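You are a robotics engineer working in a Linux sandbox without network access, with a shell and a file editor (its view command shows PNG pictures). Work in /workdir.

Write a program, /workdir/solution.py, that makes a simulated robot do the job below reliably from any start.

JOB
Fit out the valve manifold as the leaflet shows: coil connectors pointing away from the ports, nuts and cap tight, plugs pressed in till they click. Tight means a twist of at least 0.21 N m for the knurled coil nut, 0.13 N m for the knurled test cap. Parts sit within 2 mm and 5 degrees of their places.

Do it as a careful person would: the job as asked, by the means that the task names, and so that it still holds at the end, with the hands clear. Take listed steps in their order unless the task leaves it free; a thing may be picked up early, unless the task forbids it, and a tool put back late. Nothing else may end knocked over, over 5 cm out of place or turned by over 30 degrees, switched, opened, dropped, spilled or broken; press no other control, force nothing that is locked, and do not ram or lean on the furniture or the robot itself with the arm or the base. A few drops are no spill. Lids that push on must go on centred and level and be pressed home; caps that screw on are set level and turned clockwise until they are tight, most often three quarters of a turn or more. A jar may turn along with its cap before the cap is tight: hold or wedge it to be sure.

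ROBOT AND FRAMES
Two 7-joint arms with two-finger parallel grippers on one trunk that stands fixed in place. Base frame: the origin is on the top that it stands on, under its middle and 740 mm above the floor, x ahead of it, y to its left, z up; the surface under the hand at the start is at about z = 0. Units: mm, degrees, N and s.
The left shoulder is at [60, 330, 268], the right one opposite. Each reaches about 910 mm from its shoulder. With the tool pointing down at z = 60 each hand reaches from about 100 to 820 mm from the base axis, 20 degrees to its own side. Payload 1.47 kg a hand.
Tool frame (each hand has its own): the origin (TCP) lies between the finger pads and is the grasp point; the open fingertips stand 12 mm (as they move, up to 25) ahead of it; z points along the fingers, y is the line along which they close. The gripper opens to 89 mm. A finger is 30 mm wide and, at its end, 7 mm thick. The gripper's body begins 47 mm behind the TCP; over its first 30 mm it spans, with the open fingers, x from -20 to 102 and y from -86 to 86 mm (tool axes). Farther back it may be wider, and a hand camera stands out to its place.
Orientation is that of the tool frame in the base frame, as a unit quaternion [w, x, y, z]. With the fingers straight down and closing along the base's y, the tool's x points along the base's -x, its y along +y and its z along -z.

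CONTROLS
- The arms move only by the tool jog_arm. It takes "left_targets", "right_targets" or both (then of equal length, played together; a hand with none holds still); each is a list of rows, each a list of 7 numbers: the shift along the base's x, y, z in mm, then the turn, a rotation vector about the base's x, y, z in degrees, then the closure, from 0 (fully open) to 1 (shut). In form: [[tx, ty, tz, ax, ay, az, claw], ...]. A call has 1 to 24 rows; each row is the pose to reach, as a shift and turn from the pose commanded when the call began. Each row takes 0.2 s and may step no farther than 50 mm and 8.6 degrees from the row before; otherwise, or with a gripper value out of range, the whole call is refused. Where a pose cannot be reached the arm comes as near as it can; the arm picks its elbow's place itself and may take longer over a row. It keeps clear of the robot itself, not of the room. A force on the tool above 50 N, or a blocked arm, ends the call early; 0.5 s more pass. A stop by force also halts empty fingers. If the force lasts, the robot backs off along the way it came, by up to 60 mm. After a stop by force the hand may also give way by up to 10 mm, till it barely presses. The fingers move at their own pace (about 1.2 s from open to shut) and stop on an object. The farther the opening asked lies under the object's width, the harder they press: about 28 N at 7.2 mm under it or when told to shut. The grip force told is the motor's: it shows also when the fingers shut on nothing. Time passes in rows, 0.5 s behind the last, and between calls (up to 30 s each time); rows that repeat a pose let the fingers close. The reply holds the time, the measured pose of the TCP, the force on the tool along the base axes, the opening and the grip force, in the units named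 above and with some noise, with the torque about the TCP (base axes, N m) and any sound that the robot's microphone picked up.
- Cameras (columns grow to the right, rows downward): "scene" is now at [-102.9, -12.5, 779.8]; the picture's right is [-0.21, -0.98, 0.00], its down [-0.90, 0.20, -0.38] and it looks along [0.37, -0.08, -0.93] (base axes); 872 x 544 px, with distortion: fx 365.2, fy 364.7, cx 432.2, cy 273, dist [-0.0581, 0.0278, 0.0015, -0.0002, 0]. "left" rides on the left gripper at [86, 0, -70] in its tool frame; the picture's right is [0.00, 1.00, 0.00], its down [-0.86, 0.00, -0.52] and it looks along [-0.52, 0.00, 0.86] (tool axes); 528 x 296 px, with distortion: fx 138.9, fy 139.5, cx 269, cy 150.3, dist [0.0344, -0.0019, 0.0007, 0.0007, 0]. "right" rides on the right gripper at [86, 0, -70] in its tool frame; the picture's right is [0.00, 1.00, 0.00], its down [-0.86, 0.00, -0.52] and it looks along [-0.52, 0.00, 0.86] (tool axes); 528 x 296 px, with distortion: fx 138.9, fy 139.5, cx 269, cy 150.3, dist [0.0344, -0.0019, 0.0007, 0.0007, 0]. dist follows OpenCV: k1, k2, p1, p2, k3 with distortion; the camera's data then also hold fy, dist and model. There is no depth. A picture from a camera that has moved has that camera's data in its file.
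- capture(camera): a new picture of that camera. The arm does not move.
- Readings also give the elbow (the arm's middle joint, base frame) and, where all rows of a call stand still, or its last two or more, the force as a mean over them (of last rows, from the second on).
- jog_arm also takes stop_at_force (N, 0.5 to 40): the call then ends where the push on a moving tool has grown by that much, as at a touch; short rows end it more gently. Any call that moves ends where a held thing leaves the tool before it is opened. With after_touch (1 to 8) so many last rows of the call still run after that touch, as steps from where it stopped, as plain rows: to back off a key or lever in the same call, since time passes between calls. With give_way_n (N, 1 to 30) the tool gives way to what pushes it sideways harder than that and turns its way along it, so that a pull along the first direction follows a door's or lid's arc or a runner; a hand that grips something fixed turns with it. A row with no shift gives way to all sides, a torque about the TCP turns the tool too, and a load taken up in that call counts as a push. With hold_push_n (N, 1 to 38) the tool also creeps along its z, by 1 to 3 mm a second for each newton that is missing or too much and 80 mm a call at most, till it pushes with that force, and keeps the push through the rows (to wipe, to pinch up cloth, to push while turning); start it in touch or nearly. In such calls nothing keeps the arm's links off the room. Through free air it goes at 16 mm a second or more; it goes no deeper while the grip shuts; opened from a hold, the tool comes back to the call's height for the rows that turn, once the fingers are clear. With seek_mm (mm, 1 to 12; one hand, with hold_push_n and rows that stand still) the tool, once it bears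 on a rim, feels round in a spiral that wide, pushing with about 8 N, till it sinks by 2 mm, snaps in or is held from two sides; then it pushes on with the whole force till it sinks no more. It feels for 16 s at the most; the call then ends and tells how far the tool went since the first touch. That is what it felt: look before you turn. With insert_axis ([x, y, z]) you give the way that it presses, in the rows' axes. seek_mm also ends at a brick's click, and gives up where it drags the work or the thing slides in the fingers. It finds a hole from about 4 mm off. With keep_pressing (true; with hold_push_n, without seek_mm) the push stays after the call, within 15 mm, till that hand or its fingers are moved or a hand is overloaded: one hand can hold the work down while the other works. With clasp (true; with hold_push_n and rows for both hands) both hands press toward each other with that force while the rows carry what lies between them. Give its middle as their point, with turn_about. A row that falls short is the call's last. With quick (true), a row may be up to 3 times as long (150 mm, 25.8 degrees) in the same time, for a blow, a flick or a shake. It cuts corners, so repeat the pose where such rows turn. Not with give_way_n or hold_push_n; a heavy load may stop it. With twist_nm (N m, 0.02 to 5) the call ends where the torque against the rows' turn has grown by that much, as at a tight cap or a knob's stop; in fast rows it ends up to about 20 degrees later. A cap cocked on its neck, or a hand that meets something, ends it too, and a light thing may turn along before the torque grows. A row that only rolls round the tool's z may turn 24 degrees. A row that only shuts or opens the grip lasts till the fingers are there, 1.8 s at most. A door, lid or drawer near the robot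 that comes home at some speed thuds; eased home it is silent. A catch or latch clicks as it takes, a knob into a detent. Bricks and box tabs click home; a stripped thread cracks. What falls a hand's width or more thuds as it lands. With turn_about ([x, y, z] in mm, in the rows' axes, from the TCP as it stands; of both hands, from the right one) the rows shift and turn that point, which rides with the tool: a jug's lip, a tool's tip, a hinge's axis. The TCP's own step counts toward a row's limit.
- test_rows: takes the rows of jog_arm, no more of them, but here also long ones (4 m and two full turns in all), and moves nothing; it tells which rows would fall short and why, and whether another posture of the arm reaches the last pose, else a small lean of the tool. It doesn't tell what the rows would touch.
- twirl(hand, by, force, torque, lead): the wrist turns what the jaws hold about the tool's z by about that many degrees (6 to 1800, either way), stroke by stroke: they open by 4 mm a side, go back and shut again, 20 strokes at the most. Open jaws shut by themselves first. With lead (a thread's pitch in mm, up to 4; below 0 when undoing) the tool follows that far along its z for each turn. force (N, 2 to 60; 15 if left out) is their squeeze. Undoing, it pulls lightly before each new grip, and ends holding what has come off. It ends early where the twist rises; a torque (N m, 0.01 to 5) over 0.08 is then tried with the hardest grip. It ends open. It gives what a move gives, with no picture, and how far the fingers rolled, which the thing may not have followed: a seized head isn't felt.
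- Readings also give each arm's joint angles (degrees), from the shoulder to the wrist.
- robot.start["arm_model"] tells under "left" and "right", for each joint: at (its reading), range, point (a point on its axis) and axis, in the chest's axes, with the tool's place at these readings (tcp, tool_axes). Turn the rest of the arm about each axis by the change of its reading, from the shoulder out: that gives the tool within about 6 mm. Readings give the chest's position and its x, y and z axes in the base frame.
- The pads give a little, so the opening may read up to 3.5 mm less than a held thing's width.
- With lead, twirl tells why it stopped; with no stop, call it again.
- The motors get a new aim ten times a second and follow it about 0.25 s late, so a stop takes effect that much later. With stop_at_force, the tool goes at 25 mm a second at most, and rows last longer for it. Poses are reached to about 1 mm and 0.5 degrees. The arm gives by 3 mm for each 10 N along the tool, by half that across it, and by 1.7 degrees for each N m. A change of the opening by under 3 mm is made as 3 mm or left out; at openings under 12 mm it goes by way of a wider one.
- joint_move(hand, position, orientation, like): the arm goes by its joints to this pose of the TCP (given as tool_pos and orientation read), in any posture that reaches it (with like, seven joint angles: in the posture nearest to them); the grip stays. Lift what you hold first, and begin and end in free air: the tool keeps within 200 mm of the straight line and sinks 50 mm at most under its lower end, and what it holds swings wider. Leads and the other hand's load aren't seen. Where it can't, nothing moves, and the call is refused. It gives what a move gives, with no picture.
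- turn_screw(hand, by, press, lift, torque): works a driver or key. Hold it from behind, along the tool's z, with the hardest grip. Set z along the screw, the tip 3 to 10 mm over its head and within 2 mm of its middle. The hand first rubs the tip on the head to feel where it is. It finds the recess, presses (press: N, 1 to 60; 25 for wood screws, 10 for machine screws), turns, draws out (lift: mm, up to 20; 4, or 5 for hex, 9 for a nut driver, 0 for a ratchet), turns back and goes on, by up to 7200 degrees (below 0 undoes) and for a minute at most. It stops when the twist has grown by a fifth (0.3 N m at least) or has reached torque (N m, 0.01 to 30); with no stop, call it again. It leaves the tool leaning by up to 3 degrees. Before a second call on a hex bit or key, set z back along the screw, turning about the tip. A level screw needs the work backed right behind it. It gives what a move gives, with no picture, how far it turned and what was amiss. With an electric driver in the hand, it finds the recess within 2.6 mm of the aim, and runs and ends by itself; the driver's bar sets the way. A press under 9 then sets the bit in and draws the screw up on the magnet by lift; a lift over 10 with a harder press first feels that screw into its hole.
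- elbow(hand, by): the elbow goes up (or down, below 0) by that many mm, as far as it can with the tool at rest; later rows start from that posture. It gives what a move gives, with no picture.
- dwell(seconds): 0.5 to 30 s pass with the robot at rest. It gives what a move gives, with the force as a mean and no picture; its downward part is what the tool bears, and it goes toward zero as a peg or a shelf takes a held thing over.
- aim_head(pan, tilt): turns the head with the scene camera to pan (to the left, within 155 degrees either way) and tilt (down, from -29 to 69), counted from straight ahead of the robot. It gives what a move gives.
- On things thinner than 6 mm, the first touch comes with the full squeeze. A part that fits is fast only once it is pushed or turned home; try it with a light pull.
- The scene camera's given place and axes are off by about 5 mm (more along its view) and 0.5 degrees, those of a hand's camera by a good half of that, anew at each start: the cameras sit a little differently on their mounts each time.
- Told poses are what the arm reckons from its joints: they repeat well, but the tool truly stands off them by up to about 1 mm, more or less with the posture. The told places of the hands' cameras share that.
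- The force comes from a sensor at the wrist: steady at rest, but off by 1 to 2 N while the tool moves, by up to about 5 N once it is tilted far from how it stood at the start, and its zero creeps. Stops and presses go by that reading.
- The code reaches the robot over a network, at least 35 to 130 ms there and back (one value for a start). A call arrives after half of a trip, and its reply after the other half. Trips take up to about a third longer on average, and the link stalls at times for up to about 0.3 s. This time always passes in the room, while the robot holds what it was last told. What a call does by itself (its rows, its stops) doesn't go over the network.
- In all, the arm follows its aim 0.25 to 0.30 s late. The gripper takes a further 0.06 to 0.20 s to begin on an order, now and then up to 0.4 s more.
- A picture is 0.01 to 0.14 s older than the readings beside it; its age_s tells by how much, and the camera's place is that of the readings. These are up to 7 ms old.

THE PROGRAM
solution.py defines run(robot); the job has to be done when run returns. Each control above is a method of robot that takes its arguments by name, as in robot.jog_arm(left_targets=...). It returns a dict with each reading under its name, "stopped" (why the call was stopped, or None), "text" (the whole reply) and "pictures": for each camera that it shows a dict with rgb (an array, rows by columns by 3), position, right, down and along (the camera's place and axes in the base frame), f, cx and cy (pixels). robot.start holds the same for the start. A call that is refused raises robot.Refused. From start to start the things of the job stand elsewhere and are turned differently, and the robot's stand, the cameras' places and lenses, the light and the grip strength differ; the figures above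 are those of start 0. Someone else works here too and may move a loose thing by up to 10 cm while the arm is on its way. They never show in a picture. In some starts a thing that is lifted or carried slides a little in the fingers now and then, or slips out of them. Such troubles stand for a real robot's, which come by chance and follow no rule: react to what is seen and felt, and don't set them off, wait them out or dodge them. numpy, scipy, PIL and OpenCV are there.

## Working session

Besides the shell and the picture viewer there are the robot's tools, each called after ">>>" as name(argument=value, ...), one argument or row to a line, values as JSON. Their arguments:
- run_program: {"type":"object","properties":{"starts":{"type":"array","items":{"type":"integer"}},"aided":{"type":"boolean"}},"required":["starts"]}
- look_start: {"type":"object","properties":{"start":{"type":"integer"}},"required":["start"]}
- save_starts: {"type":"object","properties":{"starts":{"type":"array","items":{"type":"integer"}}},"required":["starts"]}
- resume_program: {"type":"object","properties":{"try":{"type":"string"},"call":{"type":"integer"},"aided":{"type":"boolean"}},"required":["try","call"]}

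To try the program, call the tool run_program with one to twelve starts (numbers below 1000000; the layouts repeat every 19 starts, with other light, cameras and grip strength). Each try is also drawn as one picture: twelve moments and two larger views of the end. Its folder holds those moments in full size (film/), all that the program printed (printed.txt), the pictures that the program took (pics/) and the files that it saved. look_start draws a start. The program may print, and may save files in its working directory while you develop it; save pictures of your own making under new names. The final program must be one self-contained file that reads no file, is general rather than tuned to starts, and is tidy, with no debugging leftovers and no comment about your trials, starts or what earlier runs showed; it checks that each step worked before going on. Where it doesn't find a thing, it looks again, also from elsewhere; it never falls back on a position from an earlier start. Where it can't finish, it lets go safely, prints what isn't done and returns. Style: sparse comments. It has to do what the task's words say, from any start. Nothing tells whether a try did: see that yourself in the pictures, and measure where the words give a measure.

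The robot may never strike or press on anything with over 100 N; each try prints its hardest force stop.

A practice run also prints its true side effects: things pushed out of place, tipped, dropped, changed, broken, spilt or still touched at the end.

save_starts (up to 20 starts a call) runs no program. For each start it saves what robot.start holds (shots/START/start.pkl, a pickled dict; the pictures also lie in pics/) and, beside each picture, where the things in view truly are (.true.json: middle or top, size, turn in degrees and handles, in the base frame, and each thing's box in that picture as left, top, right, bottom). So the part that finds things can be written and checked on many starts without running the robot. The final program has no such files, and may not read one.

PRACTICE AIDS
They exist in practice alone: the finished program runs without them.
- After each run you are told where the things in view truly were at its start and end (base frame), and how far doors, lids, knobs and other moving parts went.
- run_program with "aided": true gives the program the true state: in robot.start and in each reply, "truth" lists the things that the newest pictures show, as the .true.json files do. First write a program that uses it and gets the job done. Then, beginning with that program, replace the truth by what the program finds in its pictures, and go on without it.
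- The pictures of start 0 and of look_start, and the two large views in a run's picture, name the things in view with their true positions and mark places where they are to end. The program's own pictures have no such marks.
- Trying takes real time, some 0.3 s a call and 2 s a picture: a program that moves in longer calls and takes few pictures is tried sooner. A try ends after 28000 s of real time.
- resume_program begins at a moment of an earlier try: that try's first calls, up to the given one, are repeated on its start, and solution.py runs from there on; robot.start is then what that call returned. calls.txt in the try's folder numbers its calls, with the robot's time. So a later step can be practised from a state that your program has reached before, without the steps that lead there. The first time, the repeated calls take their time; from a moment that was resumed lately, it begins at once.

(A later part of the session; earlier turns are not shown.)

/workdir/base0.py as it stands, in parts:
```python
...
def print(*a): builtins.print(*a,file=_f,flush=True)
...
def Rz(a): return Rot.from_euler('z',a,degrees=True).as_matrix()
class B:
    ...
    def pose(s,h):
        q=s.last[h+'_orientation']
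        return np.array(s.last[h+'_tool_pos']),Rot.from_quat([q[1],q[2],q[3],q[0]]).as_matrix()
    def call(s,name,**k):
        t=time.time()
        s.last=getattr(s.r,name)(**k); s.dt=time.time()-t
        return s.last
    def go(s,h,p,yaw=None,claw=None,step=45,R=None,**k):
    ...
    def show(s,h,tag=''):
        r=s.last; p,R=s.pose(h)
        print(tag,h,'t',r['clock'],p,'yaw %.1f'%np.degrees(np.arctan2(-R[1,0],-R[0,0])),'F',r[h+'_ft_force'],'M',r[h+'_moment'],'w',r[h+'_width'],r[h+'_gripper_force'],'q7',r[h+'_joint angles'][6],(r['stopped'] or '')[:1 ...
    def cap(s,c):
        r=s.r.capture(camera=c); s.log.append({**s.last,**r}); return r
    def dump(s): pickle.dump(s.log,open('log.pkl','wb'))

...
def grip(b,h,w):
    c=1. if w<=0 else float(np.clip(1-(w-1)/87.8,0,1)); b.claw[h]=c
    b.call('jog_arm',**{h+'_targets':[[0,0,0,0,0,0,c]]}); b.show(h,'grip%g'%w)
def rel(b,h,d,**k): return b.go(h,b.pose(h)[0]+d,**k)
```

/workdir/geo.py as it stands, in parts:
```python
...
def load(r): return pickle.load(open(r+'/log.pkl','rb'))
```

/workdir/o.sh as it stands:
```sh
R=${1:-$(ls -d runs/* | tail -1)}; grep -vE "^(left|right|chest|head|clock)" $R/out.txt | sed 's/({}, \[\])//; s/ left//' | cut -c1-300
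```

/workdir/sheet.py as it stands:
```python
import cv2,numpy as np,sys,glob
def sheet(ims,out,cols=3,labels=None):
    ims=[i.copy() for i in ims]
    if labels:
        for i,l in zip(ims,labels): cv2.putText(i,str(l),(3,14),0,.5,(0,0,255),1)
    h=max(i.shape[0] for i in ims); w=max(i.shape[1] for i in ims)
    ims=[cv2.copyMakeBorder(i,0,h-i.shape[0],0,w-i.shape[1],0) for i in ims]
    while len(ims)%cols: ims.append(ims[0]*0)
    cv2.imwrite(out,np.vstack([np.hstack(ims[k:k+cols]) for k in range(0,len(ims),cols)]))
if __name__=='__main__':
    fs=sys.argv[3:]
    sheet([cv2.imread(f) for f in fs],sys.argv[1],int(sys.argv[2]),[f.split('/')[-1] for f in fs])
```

```bash
cd /workdir; sh o.sh | grep -v "^grip"
```

```text
first t 53.7 [291.3 -50.2 122.2] yaw -29.9 F [5.0, -2.0, -1.5] M [0.01, 0.05, 0.03] w 28.1 26.9 q7 -149.3  dt3.7 
row 3 steps farther than a row can; nothing moved
back t 59.4 [291.  -50.8 121.6] yaw -110.1 F [3.9, -2.0, -0.6] M [-0.08, 0.0, -0.03] w 27.7 28.1 q7 129.8  dt8.0 
fwd t 62.9 [291.2 -50.4 120.7] yaw -30.0 F [5.0, -3.4, -1.0] M [-0.08, -0.15, 0.01] w 27.7 28.1 q7 -149.1  dt10.9 
row 3 steps farther than a row can; nothing moved
back t 68.4 [291.2 -50.6 121.4] yaw -110.0 F [4.6, -3.1, -0.5] M [-0.01, -0.06, -0.02] w 27.7 27.4 q7 130.2  dt8.2 
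fwd t 72.7 [291.4 -50.4 120.5] yaw -29.5 F [6.3, -3.8, -0.5] M [-0.22, -0.13, 0.01] w 27.7 27.5 q7 -148.3  dt13.4 
row 3 steps farther than a row can; nothing moved
back t 78.2 [290.5 -51.1 120.3] yaw -110.0 F [6.8, -4.3, -0.4] M [-0.18, -0.07, 0.01] w 27.7 27.4 q7 130.5  dt9.2 
fwd t 81.3 [291.6 -50.7 119.4] yaw -29.9 F [9.4, -4.5, -0.3] M [-0.25, -0.02, 0.03] w 27.7 27.6 q7 -148.2  dt10.0 
row 3 steps farther than a row can; nothing moved
back t 86.6 [290.8 -50.8 120.7] yaw -110.0 F [7.4, -4.7, -0.2] M [-0.09, -0.17, -0.01] w 27.7 28.2 q7 130.3  dt7.6 
fwd t 90.0 [291.5 -50.4 119.7] yaw -29.7 F [10.1, -4.9, -0.3] M [-0.32, -0.03, 0.02] w 27.7 28.0 q7 -148.0  dt12.2 
row 3 steps farther than a row can; nothing moved
back t 95.4 [290.4 -51.2 118.7] yaw -109.4 F [9.5, -4.5, -0.1] M [-0.13, 0.02, -0.02] w 28.1 27.2 q7 131.1  dt8.0 
fwd t 100.0 [291.8 -50.6 117.7] yaw -29.1 F [10.8, -4.8, -0.8] M [-0.19, -0.13, 0.03] w 28.1 27.8 q7 -147.0  dt11.0 
row 3 steps farther than a row can; nothing moved
back t 105.7 [290.1 -52.1 118.1] yaw -109.7 F [11.2, -7.1, -0.4] M [-0.03, -0.1, -0.03] w 27.7 27.7 q7 131.2  dt7.8 
fwd t 109.6 [292.4 -50.8 117. ] yaw -29.4 F [14.2, -5.5, -0.6] M [-0.28, -0.08, 0.03] w 27.7 28.2 q7 -147.1  dt11.0 
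row 3 steps farther than a row can; nothing moved
back t 114.6 [290.2 -51.5 116.8] yaw -109.6 F [14.3, -7.6, -0.9] M [-0.06, -0.09, -0.04] w 28.1 28.1 q7 131.4  dt7.9 
fwd t 119.3 [291.7 -50.8 115.7] yaw -29.2 F [18.7, -8.3, -2.1] M [-0.19, -0.19, 0.01] w 28.1 27.8 q7 -146.8  dt9.5 
row 3 steps farther than a row can; nothing moved
back t 124.5 [289.9 -51.9 115.8] yaw -109.5 F [18.8, -11.6, -3.2] M [-0.15, 0.0, -0.01] w 27.7 28.2 q7 131.7  dt8.0 
fwd t 128.0 [292.2 -50.7 114.4] yaw -29.2 F [19.8, -10.5, -3.2] M [-0.19, -0.32, 0.03] w 27.7 27.7 q7 -146.7  dt8.9 
row 3 steps farther than a row can; nothing moved
back t 133.0 [290.  -51.5 113.9] yaw -109.4 F [21.0, -12.4, -4.2] M [0.03, 0.11, -0.06] w 27.7 27.8 q7 132.1  dt7.0 
fwd t 136.5 [291.8 -48.6 113.5] yaw 51.8 F [1.4, -0.3, -0.4] M [0.07, 0.0, -0.01] w 27.7 27.9 q7 -66.4 stopped in row 11 (left hand): the torque grew by the amount asked; the commanded pose is now the measured one dt7.6 
2610
step t 137.8 [291.8 -48.7 113.5] yaw 48.7 F [0.1, 0.0, 0.1] M [0.02, 0.01, 0.01] w 27.7 28.1 q7 -69.4  dt2.0 
step t 139.0 [291.9 -48.8 113.5] yaw 45.5 F [0.6, -0.4, -0.8] M [-0.03, 0.04, 0.02] w 27.7 28.0 q7 -72.7  dt1.8 
step t 140.3 [292.  -48.8 113.5] yaw 42.3 F [0.5, 0.1, -0.6] M [-0.07, 0.05, 0.02] w 27.7 27.7 q7 -76.0  dt1.8 
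step t 141.6 [292.  -48.9 113.5] yaw 39.6 F [0.7, 0.3, -0.5] M [-0.07, 0.1, 0.02] w 27.7 28.0 q7 -78.7  dt2.5 
step t 142.9 [292.1 -49.  113.5] yaw 36.7 F [0.4, -0.1, -0.4] M [-0.04, 0.03, 0.02] w 27.7 27.5 q7 -81.5  dt1.8 
step t 144.2 [292.1 -49.1 113.5] yaw 33.8 F [2.5, -1.1, -0.4] M [-0.03, -0.04, 0.02] w 27.7 28.0 q7 -84.3  dt1.8 
step t 145.4 [292.1 -49.1 113.5] yaw 30.7 F [2.8, -1.6, -0.3] M [0.04, 0.01, 0.02] w 27.7 27.6 q7 -87.3  dt1.9 
step t 146.7 [292.2 -49.2 113.4] yaw 27.4 F [3.1, -4.2, -0.3] M [0.06, 0.05, 0.01] w 27.7 28.1 q7 -90.7  dt1.7 
step t 148.0 [292.3 -49.2 113.4] yaw 24.8 F [3.4, -3.9, -0.5] M [0.01, 0.08, 0.03] w 27.7 27.9 q7 -93.4  dt1.8 
step t 149.2 [292.3 -49.3 113.4] yaw 21.5 F [2.9, -3.5, -0.4] M [0.0, 0.02, 0.01] w 27.7 27.8 q7 -96.7  dt2.4 
step t 150.5 [292.4 -49.4 113.3] yaw 18.5 F [3.0, -3.4, -0.3] M [-0.06, -0.1, 0.03] w 27.7 27.9 q7 -99.8  dt1.9 
step t 151.8 [292.3 -49.5 113.3] yaw 15.6 F [3.0, -3.3, -0.4] M [0.0, 0.02, 0.01] w 27.7 27.5 q7 -102.5  dt1.8 
step t 153.1 [292.4 -49.6 113.3] yaw 12.6 F [3.7, -3.9, -0.7] M [-0.02, 0.0, 0.02] w 27.7 27.8 q7 -105.6  dt1.9 
step t 154.3 [292.4 -49.7 113.3] yaw 9.6 F [3.2, -4.3, -0.7] M [0.09, 0.09, 0.03] w 27.7 28.0 q7 -108.3  dt1.8 
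 t 157.3 [291.3 -48.1 163.6] yaw 9.3 F [0.7, 0.1, -0.4] M [-0.02, 0.11, 0.0] w 39.6 0.1 q7 -113.3  dt1.5 
[{'name': 'knurled coil nut', 'centre': [291.0, -50.0, 98.0], 'size': [28.0, 28.0, 16.0], 'yaw': 69.0, 'tilt': 0, 'foot_top_z': [90.0, 106.0]}]
```

```bash
cd /workdir; cat base0.py > solution.py; cat >> solution.py <<'E'
def run(robot):
    b=B(robot); h='left'; M=np.array([263.9,-49.8,0])
    C=lambda w: 1-(w-1)/87.8
    def rows(a,claw,step=24,a0=0,d=(0,0,0)):
        n=int(np.ceil(abs(a)/step))
        return [[*d,0,0,a0+a*i/n,claw] for i in range(1,n+1)]
    def jog(r,tag,**k):
        b.claw[h]=r[-1][-1]; b.call('jog_arm',left_targets=r,**k); b.show(h,tag)
    jog([[.6,-.2,-.7,0,0,0,1]]+rows(-90,1,d=(.6,-.2,-.7)),'first')
    back=280; done=90
    for i in range(12):
        F=np.array(b.last['left_ft_force'])
        d=[float(F[0]*.1),float(F[1]*.1),-1.25*back/360]
        jog([[0,0,0,0,0,0,C(35)],[*d,0,0,0,C(35)]]+rows(back,C(35),24,d=d)+[[*d,0,0,back,C(35)],[*d,0,0,back,1]],'back')
        jog(rows(-back,1),'fwd',twist_nm=.08); done+=back
        if b.last['stopped']: break
    print(done)
    for i in range(14):
        jog([[0,0,0,0,0,-3,1]]*3,'step')
        if abs(b.last['left_moment'][2])>.7: break
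    grip(b,h,40); rel(b,h,[0,0,50]); b.cap(h)
    print([t for t in b.last['truth'] if abs(t['centre'][0]-280)<60 and abs(t['centre'][1]+50)<40 and 'nut' in t['name']])
    jog([[-40,40,0,0,0,0,.5],[-80,80,0,0,0,0,.5]],'mv')
    for i in range(3): b.call('dwell',seconds=.5); b.show(h)
    for i in range(3): jog([[.3,0,0,0,0,0,.5]],'x+.3')
    for i in range(3): jog([[-.3,0,0,0,0,0,.5]],'x-.3')
    for i in range(2): jog([[0,0,-20,0,0,0,.5]],'z-20')
    for i in range(2): b.call('dwell',seconds=.5); b.show(h)
    b.dump()
E
```

```text
(no output)
```

>>> resume_program(
  try="007_start0",
  call=44,
  aided=true,
)

```text
start 0: the program crashed; ended at 143 s after 35 calls; force stops 0; side effects: none; picture: runs/011_start0/film.png
truly, at the start (base frame, mm): solenoid coil middle [294.0, 136.0, 22.0], turned 17.0 degrees; solenoid coil middle [99.0, 155.0, 22.0], turned 155.0 degrees; solenoid coil middle [291.0, 238.0, 22.0], turned -46.0 degrees; knurled coil nut middle [229.0, 130.0, 8.0], turned -145.0 degrees; knurled coil nut middle [319.0, -258.0, 8.0], turned -179.0 degrees; knurled coil nut middle [420.0, -47.0, 8.0], turned 40.0 degrees; knurled test cap middle [160.0, 66.0, 10.0], turned 12.0 degrees; port plug middle [189.0, -341.0, 12.0], turned 144.0 degrees; port plug middle [370.0, -229.0, 12.0], turned -57.0 degrees; port plug middle [168.0, -222.0, 12.0], turned 148.0 degrees; port plug middle [158.0, -118.0, 12.0], turned 162.0 degrees; leaflet middle [582.0, -68.0, 133.0], turned -87.0 degrees; valve manifold middle [265.0, -50.0, 50.0], turned -90.0 degrees; insulating tape middle [600.0, -600.0, 10.0], turned -90.0 degrees; box of nitrile gloves middle [620.0, 480.0, 33.0], turned -84.0 degrees
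truly, at the end (base frame, mm): solenoid coil middle [300.0, -51.0, 65.0], turned -93.0 degrees; solenoid coil middle [99.0, 155.0, 22.0], turned 155.0 degrees; solenoid coil middle [300.0, 12.0, 65.0], turned -90.0 degrees; knurled coil nut middle [291.0, -50.0, 95.0], turned -163.0 degrees; knurled coil nut middle [319.0, -258.0, 8.0], turned -179.0 degrees; knurled coil nut middle [420.0, -47.0, 8.0], turned 40.0 degrees; knurled test cap middle [160.0, 66.0, 10.0], turned 12.0 degrees; port plug middle [189.0, -341.0, 12.0], turned 144.0 degrees; port plug middle [370.0, -229.0, 12.0], turned -57.0 degrees; port plug middle [168.0, -222.0, 12.0], turned 148.0 degrees; port plug middle [158.0, -118.0, 12.0], turned 162.0 degrees; valve manifold middle [265.0, -50.0, 50.0], turned -90.0 degrees; leaflet middle [582.0, -68.0, 133.0], turned -87.0 degrees; insulating tape middle [600.0, -600.0, 10.0], turned -90.0 degrees
Traceback (most recent call last):
  File "solution.py", line 65, in run
    jog([[-40,40,0,0,0,0,.5],[-80,80,0,0,0,0,.5]],'mv')
    ~~~^^^^^^^^^^^^^^^^^^^^^^^^^^^^^^^^^^^^^^^^^^^^^^^^
  File "solution.py", line 50, in jog
    b.claw[h]=r[-1][-1]; b.call('jog_arm',left_targets=r,**k); b.show(h,tag)
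                         ~~~~~~^^^^^^^^^^^^^^^^^^^^^^^^^^^^^^
  File "solution.py", line 17, in call
    s.last=getattr(s.r,name)(**k); s.dt=time.time()-t
           ~~~~~~~~~~~~~~~~~^^^^^
Refused: row 1 steps farther than a row can; nothing moved
```

```bash
cd /workdir; sh o.sh | grep -v "^grip"
```

```text
first t 53.7 [291.3 -50.2 122.2] yaw -30.0 F [3.1, -1.0, -0.6] M [-0.01, 0.05, 0.03] w 28.1 26.9 q7 -149.4  dt2.1 
back t 58.5 [291.3 -50.1 121.8] yaw -110.0 F [2.3, -1.0, -0.4] M [0.01, -0.04, -0.03] w 27.7 28.1 q7 129.8  dt5.0 
fwd t 62.4 [290.6 -50.1 120.8] yaw -30.1 F [0.0, 1.0, 0.3] M [-0.27, 0.09, -0.03] w 27.7 28.1 q7 -149.1  dt8.4 
back t 67.4 [291.4 -50.1 119.8] yaw -110.1 F [1.1, -0.2, -0.3] M [-0.05, 0.03, 0.02] w 28.1 27.4 q7 130.0  dt6.4 
fwd t 71.3 [291.1 -50.2 118.9] yaw -30.2 F [1.8, -1.7, -3.1] M [-0.02, 0.03, -0.04] w 28.1 27.5 q7 -148.6  dt7.0 
back t 76.5 [291.  -50.4 120.3] yaw -110.4 F [1.1, -1.1, -0.2] M [0.04, -0.05, 0.02] w 27.7 27.4 q7 129.7  dt5.3 
fwd t 79.6 [291.  -50.4 119.3] yaw -30.1 F [1.1, -0.1, -0.3] M [-0.04, 0.04, 0.0] w 27.7 27.6 q7 -148.5  dt7.5 
back t 85.1 [291.1 -49.9 119.1] yaw -110.1 F [2.5, 0.5, 1.4] M [-0.07, -0.03, 0.0] w 28.1 27.9 q7 130.2  dt5.0 
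fwd t 89.1 [290.6 -49.9 118.2] yaw -30.4 F [0.8, 0.0, -0.2] M [-0.03, 0.01, 0.02] w 28.1 27.8 q7 -148.4  dt7.8 
back t 94.1 [291.  -50.6 117.3] yaw -110.0 F [0.5, -0.1, 0.0] M [-0.07, -0.01, 0.02] w 27.7 27.4 q7 130.4  dt5.1 
fwd t 97.1 [291.4 -50.3 116.4] yaw -30.6 F [3.0, -1.8, -0.2] M [-0.03, 0.0, 0.03] w 27.7 28.0 q7 -148.4  dt7.2 
back t 102.3 [291.3 -50.2 116.1] yaw -110.0 F [0.0, 0.2, -0.4] M [-0.02, 0.13, 0.0] w 27.7 28.0 q7 130.7  dt4.8 
fwd t 106.2 [291.2 -50.3 115. ] yaw -30.2 F [1.0, -1.2, -3.2] M [-0.04, -0.02, -0.03] w 27.7 28.0 q7 -147.7  dt7.4 
back t 111.2 [291.2 -50.1 116.1] yaw -110.0 F [-1.3, 0.9, 0.1] M [-0.01, 0.1, 0.0] w 28.1 27.9 q7 130.5  dt4.7 
fwd t 114.6 [291.2 -50.4 115.1] yaw -30.3 F [-2.4, 0.9, -0.8] M [-0.01, -0.05, -0.01] w 28.1 27.9 q7 -147.9  dt7.5 
back t 120.6 [291.2 -50.6 115.1] yaw -110.1 F [-1.3, 1.8, 2.7] M [0.0, 0.08, -0.04] w 27.7 28.0 q7 130.7  dt7.3 
fwd t 122.5 [291.5 -50.6 114.6] yaw 139.8 F [0.9, -0.3, 0.0] M [0.0, -0.04, -0.13] w 27.7 27.6 q7 20.9 stopped in row 7 (left hand): the torque grew by the amount asked; the commanded pose is now the measured one dt5.1 
2330
step t 123.8 [291.4 -50.6 114.6] yaw 137.3 F [0.2, -0.9, 0.0] M [0.06, 0.04, 0.08] w 27.7 27.9 q7 18.6  dt2.4 
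step t 125.0 [291.5 -50.6 114.6] yaw 134.2 F [-1.0, 0.8, 0.6] M [0.01, -0.08, 0.0] w 27.7 28.3 q7 15.3  dt3.1 
step t 126.3 [291.5 -50.6 114.6] yaw 131.3 F [0.0, -0.1, 0.5] M [0.02, 0.17, 0.12] w 27.7 27.8 q7 12.4  dt2.7 
step t 127.6 [291.4 -50.6 114.6] yaw 128.4 F [-0.7, 0.9, 1.2] M [0.1, -0.1, 0.15] w 27.7 27.4 q7 9.6  dt2.8 
step t 128.8 [291.4 -50.6 114.6] yaw 125.3 F [-0.1, 0.1, 0.0] M [-0.03, 0.09, 0.2] w 27.7 27.9 q7 6.5  dt3.3 
step t 130.1 [291.4 -50.6 114.6] yaw 122.5 F [0.4, -0.6, -0.8] M [-0.02, 0.2, 0.21] w 27.7 28.1 q7 3.8  dt3.2 
step t 131.4 [291.4 -50.6 114.6] yaw 119.5 F [1.2, -0.8, -0.4] M [-0.06, 0.13, 0.38] w 27.7 28.4 q7 0.8  dt2.7 
step t 132.7 [291.2 -50.2 114.3] yaw 116.5 F [0.6, -0.4, -1.0] M [-0.06, 0.11, 0.42] w 27.7 27.8 q7 -2.1  dt3.5 
step t 133.9 [291.1 -50.2 114.3] yaw 113.6 F [-0.2, -0.3, -0.3] M [-0.03, 0.01, 0.17] w 27.7 28.1 q7 -5.0  dt2.8 
step t 135.2 [291.1 -50.1 114.3] yaw 110.2 F [0.7, 0.5, 0.0] M [-0.07, 0.06, 0.33] w 28.1 28.2 q7 -8.3  dt2.8 
step t 136.5 [291.1 -50.1 114.3] yaw 107.2 F [0.5, 0.5, -0.2] M [-0.16, 0.23, 0.2] w 28.1 28.4 q7 -11.2  dt3.7 
step t 137.8 [291.1 -50.1 114.3] yaw 104.3 F [-0.5, 0.9, 0.4] M [-0.08, 0.06, 0.12] w 28.1 28.5 q7 -14.2  dt2.7 
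step t 139.0 [291.1 -50.  114.3] yaw 101.4 F [-0.3, -0.2, -0.6] M [0.01, -0.02, 0.05] w 27.7 28.0 q7 -17.1  dt2.7 
step t 140.3 [291.1 -50.  114.3] yaw 98.2 F [0.0, 0.3, -0.6] M [0.05, -0.11, 0.11] w 27.7 27.8 q7 -20.2  dt3.4 
 t 142.9 [291.3 -50.1 165. ] yaw 97.7 F [0.5, 0.2, -0.4] M [-0.05, 0.07, -0.01] w 39.6 0.1 q7 -23.8  dt1.5 
[{'name': 'knurled coil nut', 'centre': [291.0, -50.0, 95.0], 'size': [28.0, 28.0, 16.0], 'yaw': -163.0, 'tilt': 0, 'foot_top_z': [87.0, 103.0]}]
```

```bash
cd /workdir; sed -n '58,64p' runs/011_start0/calls.txt; cat base0.py > solution.py; cat >> solution.py <<'E'
def run(robot):
    b=B(robot); h='left'; M=np.array([263.9,-49.8,0])
    C=lambda w: 1-(w-1)/87.8
    def rows(a,claw,step=24,a0=0,d=(0,0,0)):
        n=int(np.ceil(abs(a)/step))
        return [[*d,0,0,a0+a*i/n,claw] for i in range(1,n+1)]
    def jog(r,tag,**k):
        b.claw[h]=r[-1][-1]; b.call('jog_arm',left_targets=r,**k); b.show(h,tag)
    def tr(n): print([t for t in b.last['truth'] if abs(t['centre'][0]-265)<60 and abs(t['centre'][1]+50)<90 and n in t['name']])
    jog([[0,0,0,0,0,0,1]]*3,'still'); print([k for k in b.last if k.startswith('left')])
    r=b.call('twirl',hand=h,by=90,lead=1.25,torque=.3); b.show(h,'twirl')
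    grip(b,h,40); rel(b,h,[0,0,50]); b.cap(h); tr('nut')
    jog([[-30,30,0,0,0,0,.5],[-60,60,0,0,0,0,.5]],'mv')
    for i in range(3): b.call('dwell',seconds=.5); b.show(h)
    for i in range(3): jog([[.3,0,0,0,0,0,.5]],'x+.3')
    for i in range(3): jog([[-.3,0,0,0,0,0,.5]],'x-.3')
    for i in range(2): jog([[0,0,-20,0,0,0,.5]],'z-20')
    for i in range(2): b.call('dwell',seconds=.5); b.show(h)
    x,y=159,66.2
    b.go(h,[x,y,140],60,claw=.5); b.go(h,[x,y,28],60); grip(b,h,0); b.cap(h); b.go(h,[x,y,135],60)
    b.go(h,M+[-31,0,135],60); b.go(h,M+[-31,0,97],60); b.cap(h); b.go(h,M+[-31,0,75],60,stop_at_force=5); b.cap(h)
    jog([[0,0,-.7,0,0,0,1]]+rows(-90,1,d=(0,0,-.7)),'first')
    back=280; done=90
    for i in range(12):
        F=np.array(b.last['left_ft_force'])
        d=[float(F[0]*.1),float(F[1]*.1),-1.25*back/360]
        jog([[0,0,0,0,0,0,C(29)],[*d,0,0,0,C(29)]]+rows(back,C(29),24,d=d)+[[*d,0,0,back,C(29)],[*d,0,0,back,1]],'back')
        b.cap(h); tr('cap')
        jog(rows(-back,1),'fwd',twist_nm=.07); done+=back
        if b.last['stopped']: break
    r=b.call('twirl',hand=h,by=90,lead=1.25,torque=.19); b.show(h,'twirl')
    grip(b,h,32); rel(b,h,[0,0,70]); b.cap(h); tr('cap')
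    x,y=157,-117.8
    b.go(h,[x,y,150],60,claw=.5); b.go(h,[x,y,37],60); grip(b,h,0); b.cap(h); b.go(h,[x,y,140],60)
    b.go(h,M+[-31,-39,140],0); b.go(h,M+[-31,-39,80],0); b.cap(h); b.go(h,M+[-31,-39,60],0,stop_at_force=4)
    for i in range(16):
        jog([[0,0,-1,0,0,0,1]]*2,'push')
        if b.last['left_ft_force'][2]>34: break
    b.cap(h); tr('plug'); grip(b,h,21); rel(b,h,[0,0,70]); b.cap(h); tr('plug')
    b.dump()
E
```

```text
58 111.2 s jog_arm
59 114.6 s jog_arm
60 120.6 s jog_arm
61 122.5 s jog_arm
62 123.8 s jog_arm
63 125.0 s jog_arm
64 126.3 s jog_arm
```

>>> resume_program(
  try="011_start0",
  call=61,
  aided=true,
)

```text
start 0: the program ran to its end; ended at 249 s after 75 calls; force stops 0; side effects: none; picture: runs/012_start0/film.png
truly, at the start (base frame, mm): solenoid coil middle [294.0, 136.0, 22.0], turned 17.0 degrees; solenoid coil middle [99.0, 155.0, 22.0], turned 155.0 degrees; solenoid coil middle [291.0, 238.0, 22.0], turned -46.0 degrees; knurled coil nut middle [229.0, 130.0, 8.0], turned -145.0 degrees; knurled coil nut middle [319.0, -258.0, 8.0], turned -179.0 degrees; knurled coil nut middle [420.0, -47.0, 8.0], turned 40.0 degrees; knurled test cap middle [160.0, 66.0, 10.0], turned 12.0 degrees; port plug middle [189.0, -341.0, 12.0], turned 144.0 degrees; port plug middle [370.0, -229.0, 12.0], turned -57.0 degrees; port plug middle [168.0, -222.0, 12.0], turned 148.0 degrees; port plug middle [158.0, -118.0, 12.0], turned 162.0 degrees; leaflet middle [582.0, -68.0, 133.0], turned -87.0 degrees; valve manifold middle [265.0, -50.0, 50.0], turned -90.0 degrees; insulating tape middle [600.0, -600.0, 10.0], turned -90.0 degrees; box of nitrile gloves middle [620.0, 480.0, 33.0], turned -84.0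 degrees
truly, at the end (base frame, mm): solenoid coil middle [301.0, -51.0, 65.0], turned -93.0 degrees; solenoid coil middle [99.0, 155.0, 22.0], turned 155.0 degrees; solenoid coil middle [300.0, 12.0, 65.0], turned -90.0 degrees; knurled coil nut middle [291.0, -50.0, 95.0], turned -160.0 degrees; knurled coil nut middle [319.0, -258.0, 8.0], turned -179.0 degrees; knurled coil nut middle [420.0, -47.0, 8.0], turned 40.0 degrees; knurled test cap middle [233.0, -50.0, 61.0], turned 21.0 degrees; port plug middle [189.0, -341.0, 12.0], turned 144.0 degrees; port plug middle [370.0, -229.0, 12.0], turned -57.0 degrees; port plug middle [168.0, -222.0, 12.0], turned 148.0 degrees; port plug middle [233.0, -89.0, 38.0], turned 101.0 degrees; valve manifold middle [265.0, -50.0, 50.0], turned -90.0 degrees; leaflet middle [582.0, -68.0, 133.0], turned -87.0 degrees; insulating tape middle [600.0, -600.0, 10.0], turned -90.0 degrees
```

```bash
cd /workdir; sh o.sh | sed "s/'size': [^]]*\],//; s/M \[[^,]*,[^,]*,/M [/; s/stopped in row//; s/; the comm.* dt/ dt/" | cut -c1-260
```

```text
still t 123.8 [291.5 -50.3 114.5] yaw 139.8 F [0.8, -0.7, -0.4] M [ -0.04] w 27.7 28.2 q7 21.0  dt2.5 
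['left_tool_pos', 'left_orientation', 'left_ft_force', 'left_mean force', 'left_moment', 'left_width', 'left_gripper_force', 'left_joint angles', 'left_elbow', "left joints allow a turn about the tool's z of"]
twirl t 136.1 [291.4 -50.5 114.4] yaw 122.6 F [0.1, -0.2, -0.4] M [ -0.01] w 41.6 0.0 q7 4.1 the twist at the wrist rose to the torque asked for dt20.5 ({'fingers rolled': 9.0, 'strokes': 2}, [])
grip40 t 137.6 [291.5 -50.5 114.3] yaw 122.6 F [0.3, -0.3, -0.5] M [ 0.0] w 38.9 0.1 q7 4.1  dt2.4 
 t 138.9 [291.7 -50.7 164.9] yaw 122.6 F [0.3, 0.3, -0.3] M [ 0.0] w 38.9 0.0 q7 1.1  dt1.5 
[{'name': 'knurled coil nut', 'centre': [291.0, -50.0, 95.0],  'yaw': -160.0, 'tilt': 0, 'foot_top_z': [87.0, 103.0]}]
mv t 140.2 [231.4   9.6 164.8] yaw 122.6 F [0.8, 0.4, -0.5] M [ -0.01] w 44.9 0.1 q7 -4.1  dt1.5 
 t 141.3 [231.3   9.7 164.4] yaw 122.6 F [0.7, 0.4, -0.6] M [ 0.0] w 44.9 0.1 q7 -4.1  dt1.0 
 t 142.4 [231.3   9.7 164.5] yaw 122.6 F [0.6, 0.2, -0.7] M [ 0.0] w 44.9 0.2 q7 -4.1  dt1.1 
 t 143.5 [231.3   9.7 164.4] yaw 122.6 F [0.5, 0.0, -0.7] M [ 0.0] w 44.9 0.0 q7 -4.1  dt1.1 
x+.3 t 144.4 [231.3   9.7 164.4] yaw 122.6 F [0.6, 0.4, -0.8] M [ -0.01] w 44.9 0.1 q7 -4.1  dt1.5 
x+.3 t 145.3 [231.3   9.7 164.4] yaw 122.6 F [0.6, 0.2, -0.8] M [ 0.0] w 44.9 0.1 q7 -4.1  dt0.9 
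x+.3 t 146.2 [232.4   9.5 164.4] yaw 122.6 F [0.3, 0.2, -0.5] M [ 0.0] w 44.9 0.1 q7 -4.1  dt1.1 
x-.3 t 147.0 [232.3   9.5 164.4] yaw 122.6 F [0.3, 0.1, -0.7] M [ 0.0] w 44.9 0.1 q7 -4.1  dt0.8 
x-.3 t 147.9 [231.4   9.8 164.4] yaw 122.6 F [0.2, 0.0, -0.6] M [ -0.01] w 44.9 0.1 q7 -4.1  dt0.9 
x-.3 t 148.8 [231.5   9.8 164.4] yaw 122.6 F [0.4, 0.5, -0.5] M [ -0.01] w 44.9 0.0 q7 -4.1  dt0.9 
z-20 t 149.7 [231.6   9.2 144.5] yaw 122.6 F [0.7, 0.3, -0.3] M [ -0.01] w 44.9 0.2 q7 -3.4  dt1.0 
z-20 t 150.6 [231.1   9.4 124.2] yaw 122.6 F [0.1, 0.4, 0.0] M [ 0.0] w 44.9 0.1 q7 -2.5  dt1.0 
 t 151.7 [231.    9.2 124.5] yaw 122.6 F [0.4, 0.5, -0.1] M [ 0.0] w 44.9 0.0 q7 -2.5  dt1.1 
 t 152.8 [231.    9.2 124.5] yaw 122.6 F [0.5, 0.4, -0.2] M [ 0.0] w 44.9 0.1 q7 -2.5  dt1.7 
 t 155.3 [159.1  66.6 139.5] yaw 59.9 F [0.3, 0.5, -0.7] M [ 0.0] w 44.9 0.0 q7 -60.4  dt2.6 
 t 156.9 [159.   66.4  28.2] yaw 59.9 F [0.5, -0.1, -0.2] M [ 0.0] w 44.9 0.1 q7 -58.3  dt2.2 
grip0 t 158.4 [159.   66.4  28.3] yaw 60.3 F [0.4, -0.2, 0.1] M [ 0.0] w 22.1 28.1 q7 -58.0  dt1.7 
 t 159.9 [159.1  66.1 135.2] yaw 59.8 F [0.1, -0.1, -0.8] M [ 0.0] w 22.1 27.8 q7 -60.9  dt2.2 
 t 161.8 [232.8 -50.3 134.4] yaw 60.3 F [0.1, 0.7, -1.0] M [ 0.0] w 22.1 28.4 q7 -55.1  dt4.1 
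 t 162.9 [232.9 -49.4  97.6] yaw 59.7 F [0.5, -0.1, -0.9] M [ 0.01] w 22.1 27.6 q7 -53.3  dt2.2 
 t 164.7 [233.1 -50.3  85.6] yaw 59.9 F [0.7, 0.2, -0.2] M [ 0.03] w 22.1 28.2 q7 -52.6  1 (left hand): the force on the tool changed by as much as was asked dt3.2 
first t 166.5 [233.2 -50.3  85.1] yaw -30.4 F [-0.2, -3.3, -1.7] M [ 0.02] w 22.1 28.1 q7 -142.8  dt3.8 
back t 171.7 [233.3 -50.2  84. ] yaw -110.0 F [0.0, 0.4, -0.4] M [ 0.0] w 21.4 28.2 q7 136.7  dt7.0 
[{'name': 'knurled test cap', 'centre': [233.0, -50.0, 66.0],  'yaw': -79.0, 'tilt': 0, 'foot_top_z': [57.0, 76.0]}]
fwd t 176.1 [233.1 -50.3  82.5] yaw -30.1 F [2.1, -3.1, -5.8] M [ -0.02] w 21.4 28.1 q7 -141.7  dt10.9 
back t 182.3 [233.4 -50.   84.6] yaw -110.2 F [-0.3, 1.7, 4.6] M [ 0.02] w 22.1 28.0 q7 136.9  dt9.6 
[{'name': 'knurled test cap', 'centre': [233.0, -50.0, 65.0],  'yaw': 1.0, 'tilt': 0, 'foot_top_z': [55.0, 74.0]}]
fwd t 185.5 [232.8 -50.1  82.8] yaw -30.3 F [1.6, -0.5, 0.4] M [ 0.02] w 22.1 28.4 q7 -141.4  dt6.3 
back t 190.7 [233.4 -50.4  81.5] yaw -110.0 F [0.0, 0.4, -0.3] M [ 0.01] w 21.4 27.7 q7 137.4  dt6.0 
[{'name': 'knurled test cap', 'centre': [233.0, -50.0, 63.0],  'yaw': 81.0, 'tilt': 0, 'foot_top_z': [54.0, 73.0]}]
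fwd t 194.2 [233.2 -50.1  80. ] yaw -30.0 F [1.0, -1.5, -0.3] M [ 0.01] w 21.4 27.8 q7 -140.4  dt8.9 
back t 199.2 [233.  -50.2  80.7] yaw -110.2 F [0.0, 0.1, -0.2] M [ 0.02] w 22.1 27.5 q7 137.2  dt6.0 
[{'name': 'knurled test cap', 'centre': [233.0, -50.0, 61.0],  'yaw': 161.0, 'tilt': 0, 'foot_top_z': [52.0, 71.0]}]
fwd t 201.5 [233.2 -50.4  80.2] yaw 111.3 F [-0.1, 0.4, -0.3] M [ -0.07] w 21.4 27.3 q7 0.2  8 (left hand): the torque grew by the amount asked dt6.9 
twirl t 213.4 [233.2 -50.5  80. ] yaw 98.4 F [0.4, 0.0, -0.5] M [ 0.0] w 32.7 0.1 q7 -12.5 the twist at the wrist rose to the torque asked for dt20.6 ({'fingers rolled': 10.0, 'strokes': 2}, [])
grip32 t 214.3 [233.2 -50.5  80. ] yaw 98.4 F [0.5, -0.1, -0.7] M [ 0.0] w 32.7 0.2 q7 -12.5  dt1.9 
 t 215.6 [232.9 -49.9 150.3] yaw 98.4 F [0.3, 0.2, -0.7] M [ -0.01] w 32.7 0.1 q7 -18.5  dt1.5 
[{'name': 'knurled test cap', 'centre': [233.0, -50.0, 61.0],  'yaw': 21.0, 'tilt': 0, 'foot_top_z': [51.0, 70.0]}]
 t 217.6 [ 157.  -118.5  149.6] yaw 60.1 F [0.5, 0.0, -0.7] M [ -0.01] w 44.9 0.0 q7 -39.1  dt2.4 
 t 220.1 [ 157.3 -118.3   38.4] yaw 60.1 F [0.0, -0.3, -0.5] M [ -0.01] w 44.9 0.1 q7 -28.4  dt2.8 
grip0 t 221.5 [ 157.4 -118.3   38.4] yaw 60.3 F [0.4, -0.2, -0.4] M [ 0.0] w 14.9 27.7 q7 -28.4  dt1.8 
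 t 223.1 [ 157.1 -117.5  139.4] yaw 59.7 F [0.3, -0.4, -0.6] M [ 0.0] w 14.9 28.0 q7 -39.2  dt2.9 
 t 225.6 [232.8 -89.  139.6] yaw 0.1 F [0.6, 0.0, -0.8] M [ -0.01] w 14.9 28.0 q7 -109.3  dt4.4 
 t 226.8 [232.9 -88.4  80.6] yaw 0.1 F [0.5, -0.2, -0.5] M [ -0.01] w 14.9 28.1 q7 -103.5  dt2.6 
 t 228.3 [232.6 -89.2  71.8] yaw -0.5 F [0.2, -0.1, -0.4] M [ 0.0] w 14.9 27.8 q7 -102.8  1 (left hand): the force on the tool changed by as much as was asked dt2.4 
push t 229.4 [232.7 -89.   70.9] yaw -0.5 F [-0.8, -1.6, -0.3] M [ -0.01] w 14.9 27.9 q7 -102.9  dt1.6 
push t 230.5 [232.7 -89.2  69.9] yaw -0.5 F [0.1, -1.2, -0.1] M [ 0.0] w 14.9 28.0 q7 -102.7  dt2.2 
push t 231.5 [232.9 -89.3  68.8] yaw -0.5 F [-1.6, -0.4, -0.4] M [ -0.01] w 14.9 27.8 q7 -102.7  dt1.9 
push t 232.6 [232.8 -89.2  68.5] yaw -0.5 F [-1.6, -1.4, 0.5] M [ -0.01] w 14.9 27.6 q7 -102.6  dt1.9 
push t 233.7 [232.7 -89.2  67.2] yaw -0.3 F [-0.7, -0.4, -0.2] M [ -0.01] w 14.9 27.9 q7 -102.4  dt2.2 
push t 234.7 [232.7 -89.1  66.4] yaw -0.3 F [-1.0, -2.0, -0.1] M [ -0.01] w 14.9 27.5 q7 -102.4  dt2.5 
push t 235.8 [232.7 -89.2  65.6] yaw -0.3 F [-0.5, -0.8, -0.1] M [ 0.0] w 14.9 27.9 q7 -102.2  dt2.2 
push t 236.9 [232.8 -89.4  65.5] yaw -0.3 F [-0.1, 0.1, 1.9] M [ -0.01] w 14.9 27.8 q7 -102.1  dt2.2 
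push t 238.0 [232.9 -89.4  65.4] yaw -0.3 F [-1.0, -0.1, 3.7] M [ -0.01] w 14.9 27.5 q7 -102.2  dt1.8 
push t 239.0 [232.9 -89.5  65.4] yaw -0.3 F [-1.5, 0.4, 6.2] M [ -0.01] w 14.9 27.5 q7 -102.1  dt2.8 
push t 240.1 [232.9 -89.7  65.3] yaw -0.3 F [-1.8, 1.3, 8.1] M [ 0.0] w 14.9 28.0 q7 -102.1  dt1.7 
push t 241.2 [232.4 -89.5  64.2] yaw -0.3 F [-2.5, 2.6, 9.3] M [ -0.01] w 14.9 28.2 q7 -102.0  dt1.6 ({'heard': 'snap'}, [])
push t 242.2 [232.5 -89.6  64.2] yaw -0.5 F [-3.7, 4.2, 11.9] M [ -0.01] w 14.9 27.4 q7 -102.1  dt1.6 
push t 243.3 [232.4 -89.6  64.2] yaw -0.5 F [-4.4, 5.3, 14.4] M [ -0.03] w 14.9 28.4 q7 -102.0  dt2.6 
push t 244.4 [232.4 -89.6  64.1] yaw -0.6 F [-4.8, 6.3, 17.0] M [ -0.01] w 14.9 28.1 q7 -102.0  dt2.2 
push t 245.5 [232.4 -89.6  64.1] yaw -0.6 F [-5.3, 7.9, 19.4] M [ 0.02] w 14.9 27.2 q7 -101.9  dt2.7 
[{'name': 'port plug', 'centre': [233.0, -89.0, 38.0],  'yaw': 101.0, 'tilt': 0, 'foot_top_z': [26.0, 49.0]}]
grip21 t 247.3 [232.4 -89.5  64. ] yaw -0.5 F [0.6, -0.1, -0.7] M [ -0.01] w 20.8 0.1 q7 -101.9  dt3.0 
 t 248.6 [232.7 -88.8 125.9] yaw -0.5 F [0.8, -0.3, -0.4] M [ 0.0] w 20.8 0.1 q7 -108.5  dt1.7 
[{'name': 'port plug', 'centre': [233.0, -89.0, 38.0],  'yaw': 101.0, 'tilt': 0, 'foot_top_z': [26.0, 49.0]}]
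```

```bash
cd /workdir
cat base0.py > solution.py; cat >> solution.py <<'E'
BASE={'left':np.array([60,330.]),'right':np.array([60,-330.])}
def polar(b,h):
    p,R=b.pose(h); d=p[:2]-BASE[h]; phi=np.degrees(np.arctan2(d[1],d[0])); yaw=np.degrees(np.arctan2(-R[1,0],-R[0,0]))
    q=b.last[h+'_joint angles'][6]; g=180+(q if h=='left' else -q); rel=(yaw-phi-g+180)%360-180+g
    return np.array([np.hypot(*d),phi,p[2],rel])
def cart(h,c): return np.r_[BASE[h]+c[0]*np.array([np.cos(np.radians(c[1])),np.sin(np.radians(c[1]))]),c[2],c[1]+c[3]]
def pgo(b,h,c):
    a=polar(b,h); c=np.array(c,float)
    n=int(max(abs(cart(h,c)[3]-cart(h,a)[3])/8,np.hypot(np.radians(c[1]-a[1])*max(a[0],c[0]),np.hypot(c[0]-a[0],c[2]-a[2]))/45))+1
    P=[cart(h,a+(c-a)*i/n) for i in range(n+1)]
    for k in range(0,n,21):
        b.call('jog_arm',**{h+'_targets':[[*map(float,(p-P[k])[:3]),0,0,float((p-P[k])[3]),b.claw[h]] for p in P[k+1:k+22]]})
    b.show(h); print(b.last[h+'_joint angles'],b.last[h+'_elbow'])
def test(b,h,pts):
    s=cart(h,polar(b,h)); t=time.time()
    r=b.r.test_rows(**{h+'_targets':[[*map(float,(np.array(p)-s)[:3]),0,0,float(p[3]-s[3]),b.claw[h]] for p in pts]})
    print('TEST',pts[-1],r['text'],'%.1f'%(time.time()-t))
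def run(robot):
    b=B(robot); b.claw={'left':.6,'right':.6}
    pgo(b,'left',[400,89,350,180]); pgo(b,'right',[400,40,350,180])
    for pan,tilt in ((90,30),(0,30),(-90,30),(150,35)):
        b.call('aim_head',pan=pan,tilt=tilt); b.cap('scene')
    b.call('aim_head',pan=20,tilt=66)
    for phi in (89,125,160,45):
        pgo(b,'left',[400,phi,350,180]); b.cap('scene'); print('PHI',phi)
        test(b,'right',[[300,200,200,180],[183,226,64,180],[183,300,64,180],[183,374,64,180],[241,362,110,180]])
        test(b,'right',[[300,200,200,180],[183,300,80,180],[183,300,80,120],[183,300,80,60]])
    pgo(b,'left',[400,125,350,180])
    for z in (30,170):
      for a in (0,-45,-90):
        u=np.array([np.cos(np.radians(a)),np.sin(np.radians(a))])
        test(b,'right',[[*(u*200 if a>-90 else [60,-130]),z,180+a*0 if a>-90 else 200],[*(u*130),z,180+a*0 if a>-90 else 200],[0,0,z,180+a*0 if a>-90 else 200]])
    for z in (30,170): test(b,'right',[[360,-330,z,180],[60,-330,z,180]])
    pgo(b,'right',[480,68,300,130]); b.cap('right')
    pgo(b,'right',[250,50,300,100]); b.cap('right')
    pgo(b,'right',[250,50,150,100]); b.cap('right')
    b.dump()
E
```

```text
(no output)
```

>>> run_program(
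  starts=[6],
  aided=true,
)

```text
start 6: the program ran to its end; ended at 38 s after 42 calls; force stops 0; side effects: none; picture: runs/013_start6/film.png
truly, at the start (base frame, mm): solenoid coil middle [136.0, 654.0, 22.0], turned 126.0 degrees; solenoid coil middle [251.0, 617.0, 22.0], turned -38.0 degrees; solenoid coil middle [9.0, 488.0, 22.0], turned 103.0 degrees; knurled coil nut middle [5.0, 125.0, 8.0], turned 125.0 degrees; knurled coil nut middle [95.0, 232.0, 8.0], turned -162.0 degrees; knurled coil nut middle [190.0, 9.0, 8.0], turned 93.0 degrees; knurled test cap middle [337.0, 446.0, 10.0], turned -6.0 degrees; port plug middle [344.0, 84.0, 12.0], turned 19.0 degrees; port plug middle [81.0, -50.0, 12.0], turned 40.0 degrees; port plug middle [262.0, -38.0, 12.0], turned 58.0 degrees; port plug middle [340.0, 388.0, 12.0], turned -48.0 degrees; leaflet middle [544.0, 323.0, 133.0], turned -87.0 degrees; valve manifold middle [215.0, 300.0, 50.0], turned -90.0 degrees
truly, at the end (base frame, mm): solenoid coil middle [136.0, 654.0, 22.0], turned 126.0 degrees; solenoid coil middle [251.0, 617.0, 22.0], turned -38.0 degrees; solenoid coil middle [9.0, 488.0, 22.0], turned 103.0 degrees; knurled coil nut middle [5.0, 125.0, 8.0], turned 125.0 degrees; knurled coil nut middle [95.0, 232.0, 8.0], turned -162.0 degrees; knurled coil nut middle [190.0, 9.0, 8.0], turned 93.0 degrees; knurled test cap middle [337.0, 446.0, 10.0], turned -6.0 degrees; port plug middle [344.0, 84.0, 12.0], turned 19.0 degrees; port plug middle [81.0, -50.0, 12.0], turned 40.0 degrees; port plug middle [262.0, -38.0, 12.0], turned 58.0 degrees; port plug middle [340.0, 388.0, 12.0], turned -48.0 degrees; insulating tape middle [550.0, -250.0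, 10.0], turned -90.0 degrees
```

```bash
cd /workdir; R=$(ls -d runs/* | tail -1); grep -v " t " $R/out.txt | sed "s/np.float64//g; s/right hand would fall short//; s/the arm would meet/meet/g; s/another posture of the arm reaches the last pose/other posture/" | cut -c1-330; python3 - $R <<'E'
import sys,pickle,cv2,numpy as np
from sheet import sheet
L=pickle.load(open(sys.argv[1]+'/log.pkl','rb'))
ims=[list(l['pictures'].values())[0]['rgb'][:,:,::-1] for l in L]
sheet([cv2.resize(i,(528,330),interpolation=cv2.INTER_AREA) if i.shape[1]>600 else i for i in ims],'v/a.png',3)
E
```

```text
[-74.0, -15.6, -12.7, 112.6, -3.5, 82.6, 3.4] [40.8, 305.0, 564.0]
[32.0, -15.4, 6.8, 112.8, 1.8, 82.4, -1.6] [32.9, -339.1, 564.1]
[-73.9, -15.5, -12.7, 112.6, -3.6, 82.6, 2.9] [40.8, 305.0, 564.0]
PHI 89
TEST [241, 362, 110, 180] : row 2, 3, 4, 5 (row 2: meet the other arm; short by 18.0 mm and 0.0 degrees; no clear posture reaches the last pose from here; it does with the tool turned by [30.0, 0.0, 0.0] degrees about the base axes) 1.5
TEST [183, 300, 80, 60] : row 2, 3, 4 (row 2: meet the other arm; short by 85.0 mm and 0.0 degrees; no clear posture reaches the last pose from here; it does with the tool turned by [15.0, 26.0, 0.0] degrees about the base axes) 2.3
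[-91.1, -17.6, -28.5, 112.4, -8.2, 83.3, 7.9] [36.1, 285.0, 561.1]
PHI 125
TEST [241, 362, 110, 180] : row 2, 3, 4, 5 (row 2: meet the other arm; short by 24.0 mm and 0.0 degrees; no clear posture reaches the last pose from here; it does with the tool turned by [30.0, 0.0, 0.0] degrees about the base axes) 1.4
TEST [183, 300, 80, 60] : row 2, 3, 4 (row 2: meet the other arm; short by 69.0 mm and 0.0 degrees; no clear posture reaches the last pose from here; it does with the tool turned by [15.0, 26.0, 0.0] degrees about the base axes) 2.2
[-107.9, -21.8, -42.4, 112.1, -14.4, 84.5, 13.1] [48.9, 249.9, 553.9]
PHI 160
TEST [241, 362, 110, 180] : row 2, 3, 4, 5 (row 2: meet the other arm; short by 16.0 mm and 0.0 degrees; no clear posture reaches the last pose from here; it does with the tool turned by [15.0, 0.0, 0.0] degrees about the base axes) 1.4
TEST [183, 300, 80, 60] : row 2, 3, 4 (row 2: meet the other arm; short by 76.0 mm and 0.0 degrees; no clear posture reaches the last pose from here; it does with the tool turned by [-4.0, 14.0, 0.0] degrees about the base axes) 2.1
[-55.0, -15.3, 8.8, 112.5, 1.9, 82.6, -1.8] [50.8, 303.0, 563.9]
PHI 45
TEST [241, 362, 110, 180] : row 2, 3, 4, 5 (row 2: meet the other arm; short by 34.0 mm and 0.0 degrees; other posture) 1.3
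TEST [183, 300, 80, 60] : row 2, 3, 4 (row 2: meet the other arm; short by 91.0 mm and 0.0 degrees; no clear posture reaches the last pose from here; it does with the tool turned by [-4.0, 14.0, 0.0] degrees about the base axes) 2.0
[-92.2, -17.3, -27.7, 112.4, -7.8, 83.1, 7.4] [37.0, 286.0, 561.8]
TEST [0, 0, 30, 180] : row 3 (row 3: meet the robot's body; short by 72.0 mm and 0.0 degrees; no clear posture reaches the last pose from here) 1.6
TEST [0, 0, 30, 180] : row 3 (row 3: meet the robot's body; short by 85.0 mm and 0.0 degrees; no clear posture reaches the last pose from here) 1.1
TEST [0, 0, 30, 200] : row 3 (row 3: meet the robot's body; short by 95.0 mm and 0.0 degrees; no clear posture reaches the last pose from here) 1.4
TEST [0, 0, 170, 180] : row 3 (row 3: meet the robot's body; short by 37.0 mm and 0.0 degrees; no clear posture reaches the last pose from here) 1.1
TEST [0, 0, 170, 180] : row 3 (row 3: meet the robot's body; short by 42.0 mm and 0.0 degrees; no clear posture reaches the last pose from here) 1.2
TEST [0, 0, 170, 200] : row 3 (row 3: meet the robot's body; short by 83.0 mm and 0.0 degrees; no clear posture reaches the last pose from here) 1.3
TEST [60, -330, 30, 180] : row 2 (row 2: joint 4 at its end (1 is at the shoulder); short by 180.0 mm and 0.0 degrees; no clear posture reaches the last pose from here) 1.3
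TEST [60, -330, 170, 180] : row 2 (row 2: meet the robot's body; short by 130.0 mm and 0.0 degrees; no clear posture reaches the last pose from here) 1.4
[41.9, 0.3, 26.2, 104.7, -0.2, 75.0, 50.1] [81.0, -279.9, 560.9]
[32.9, -47.5, 11.4, 142.7, 8.5, 84.4, 69.7] [-97.9, -420.1, 504.0]
[34.7, -42.6, 15.7, 164.7, 12.7, 57.5, 69.4] [-80.0, -410.0, 518.0]
```

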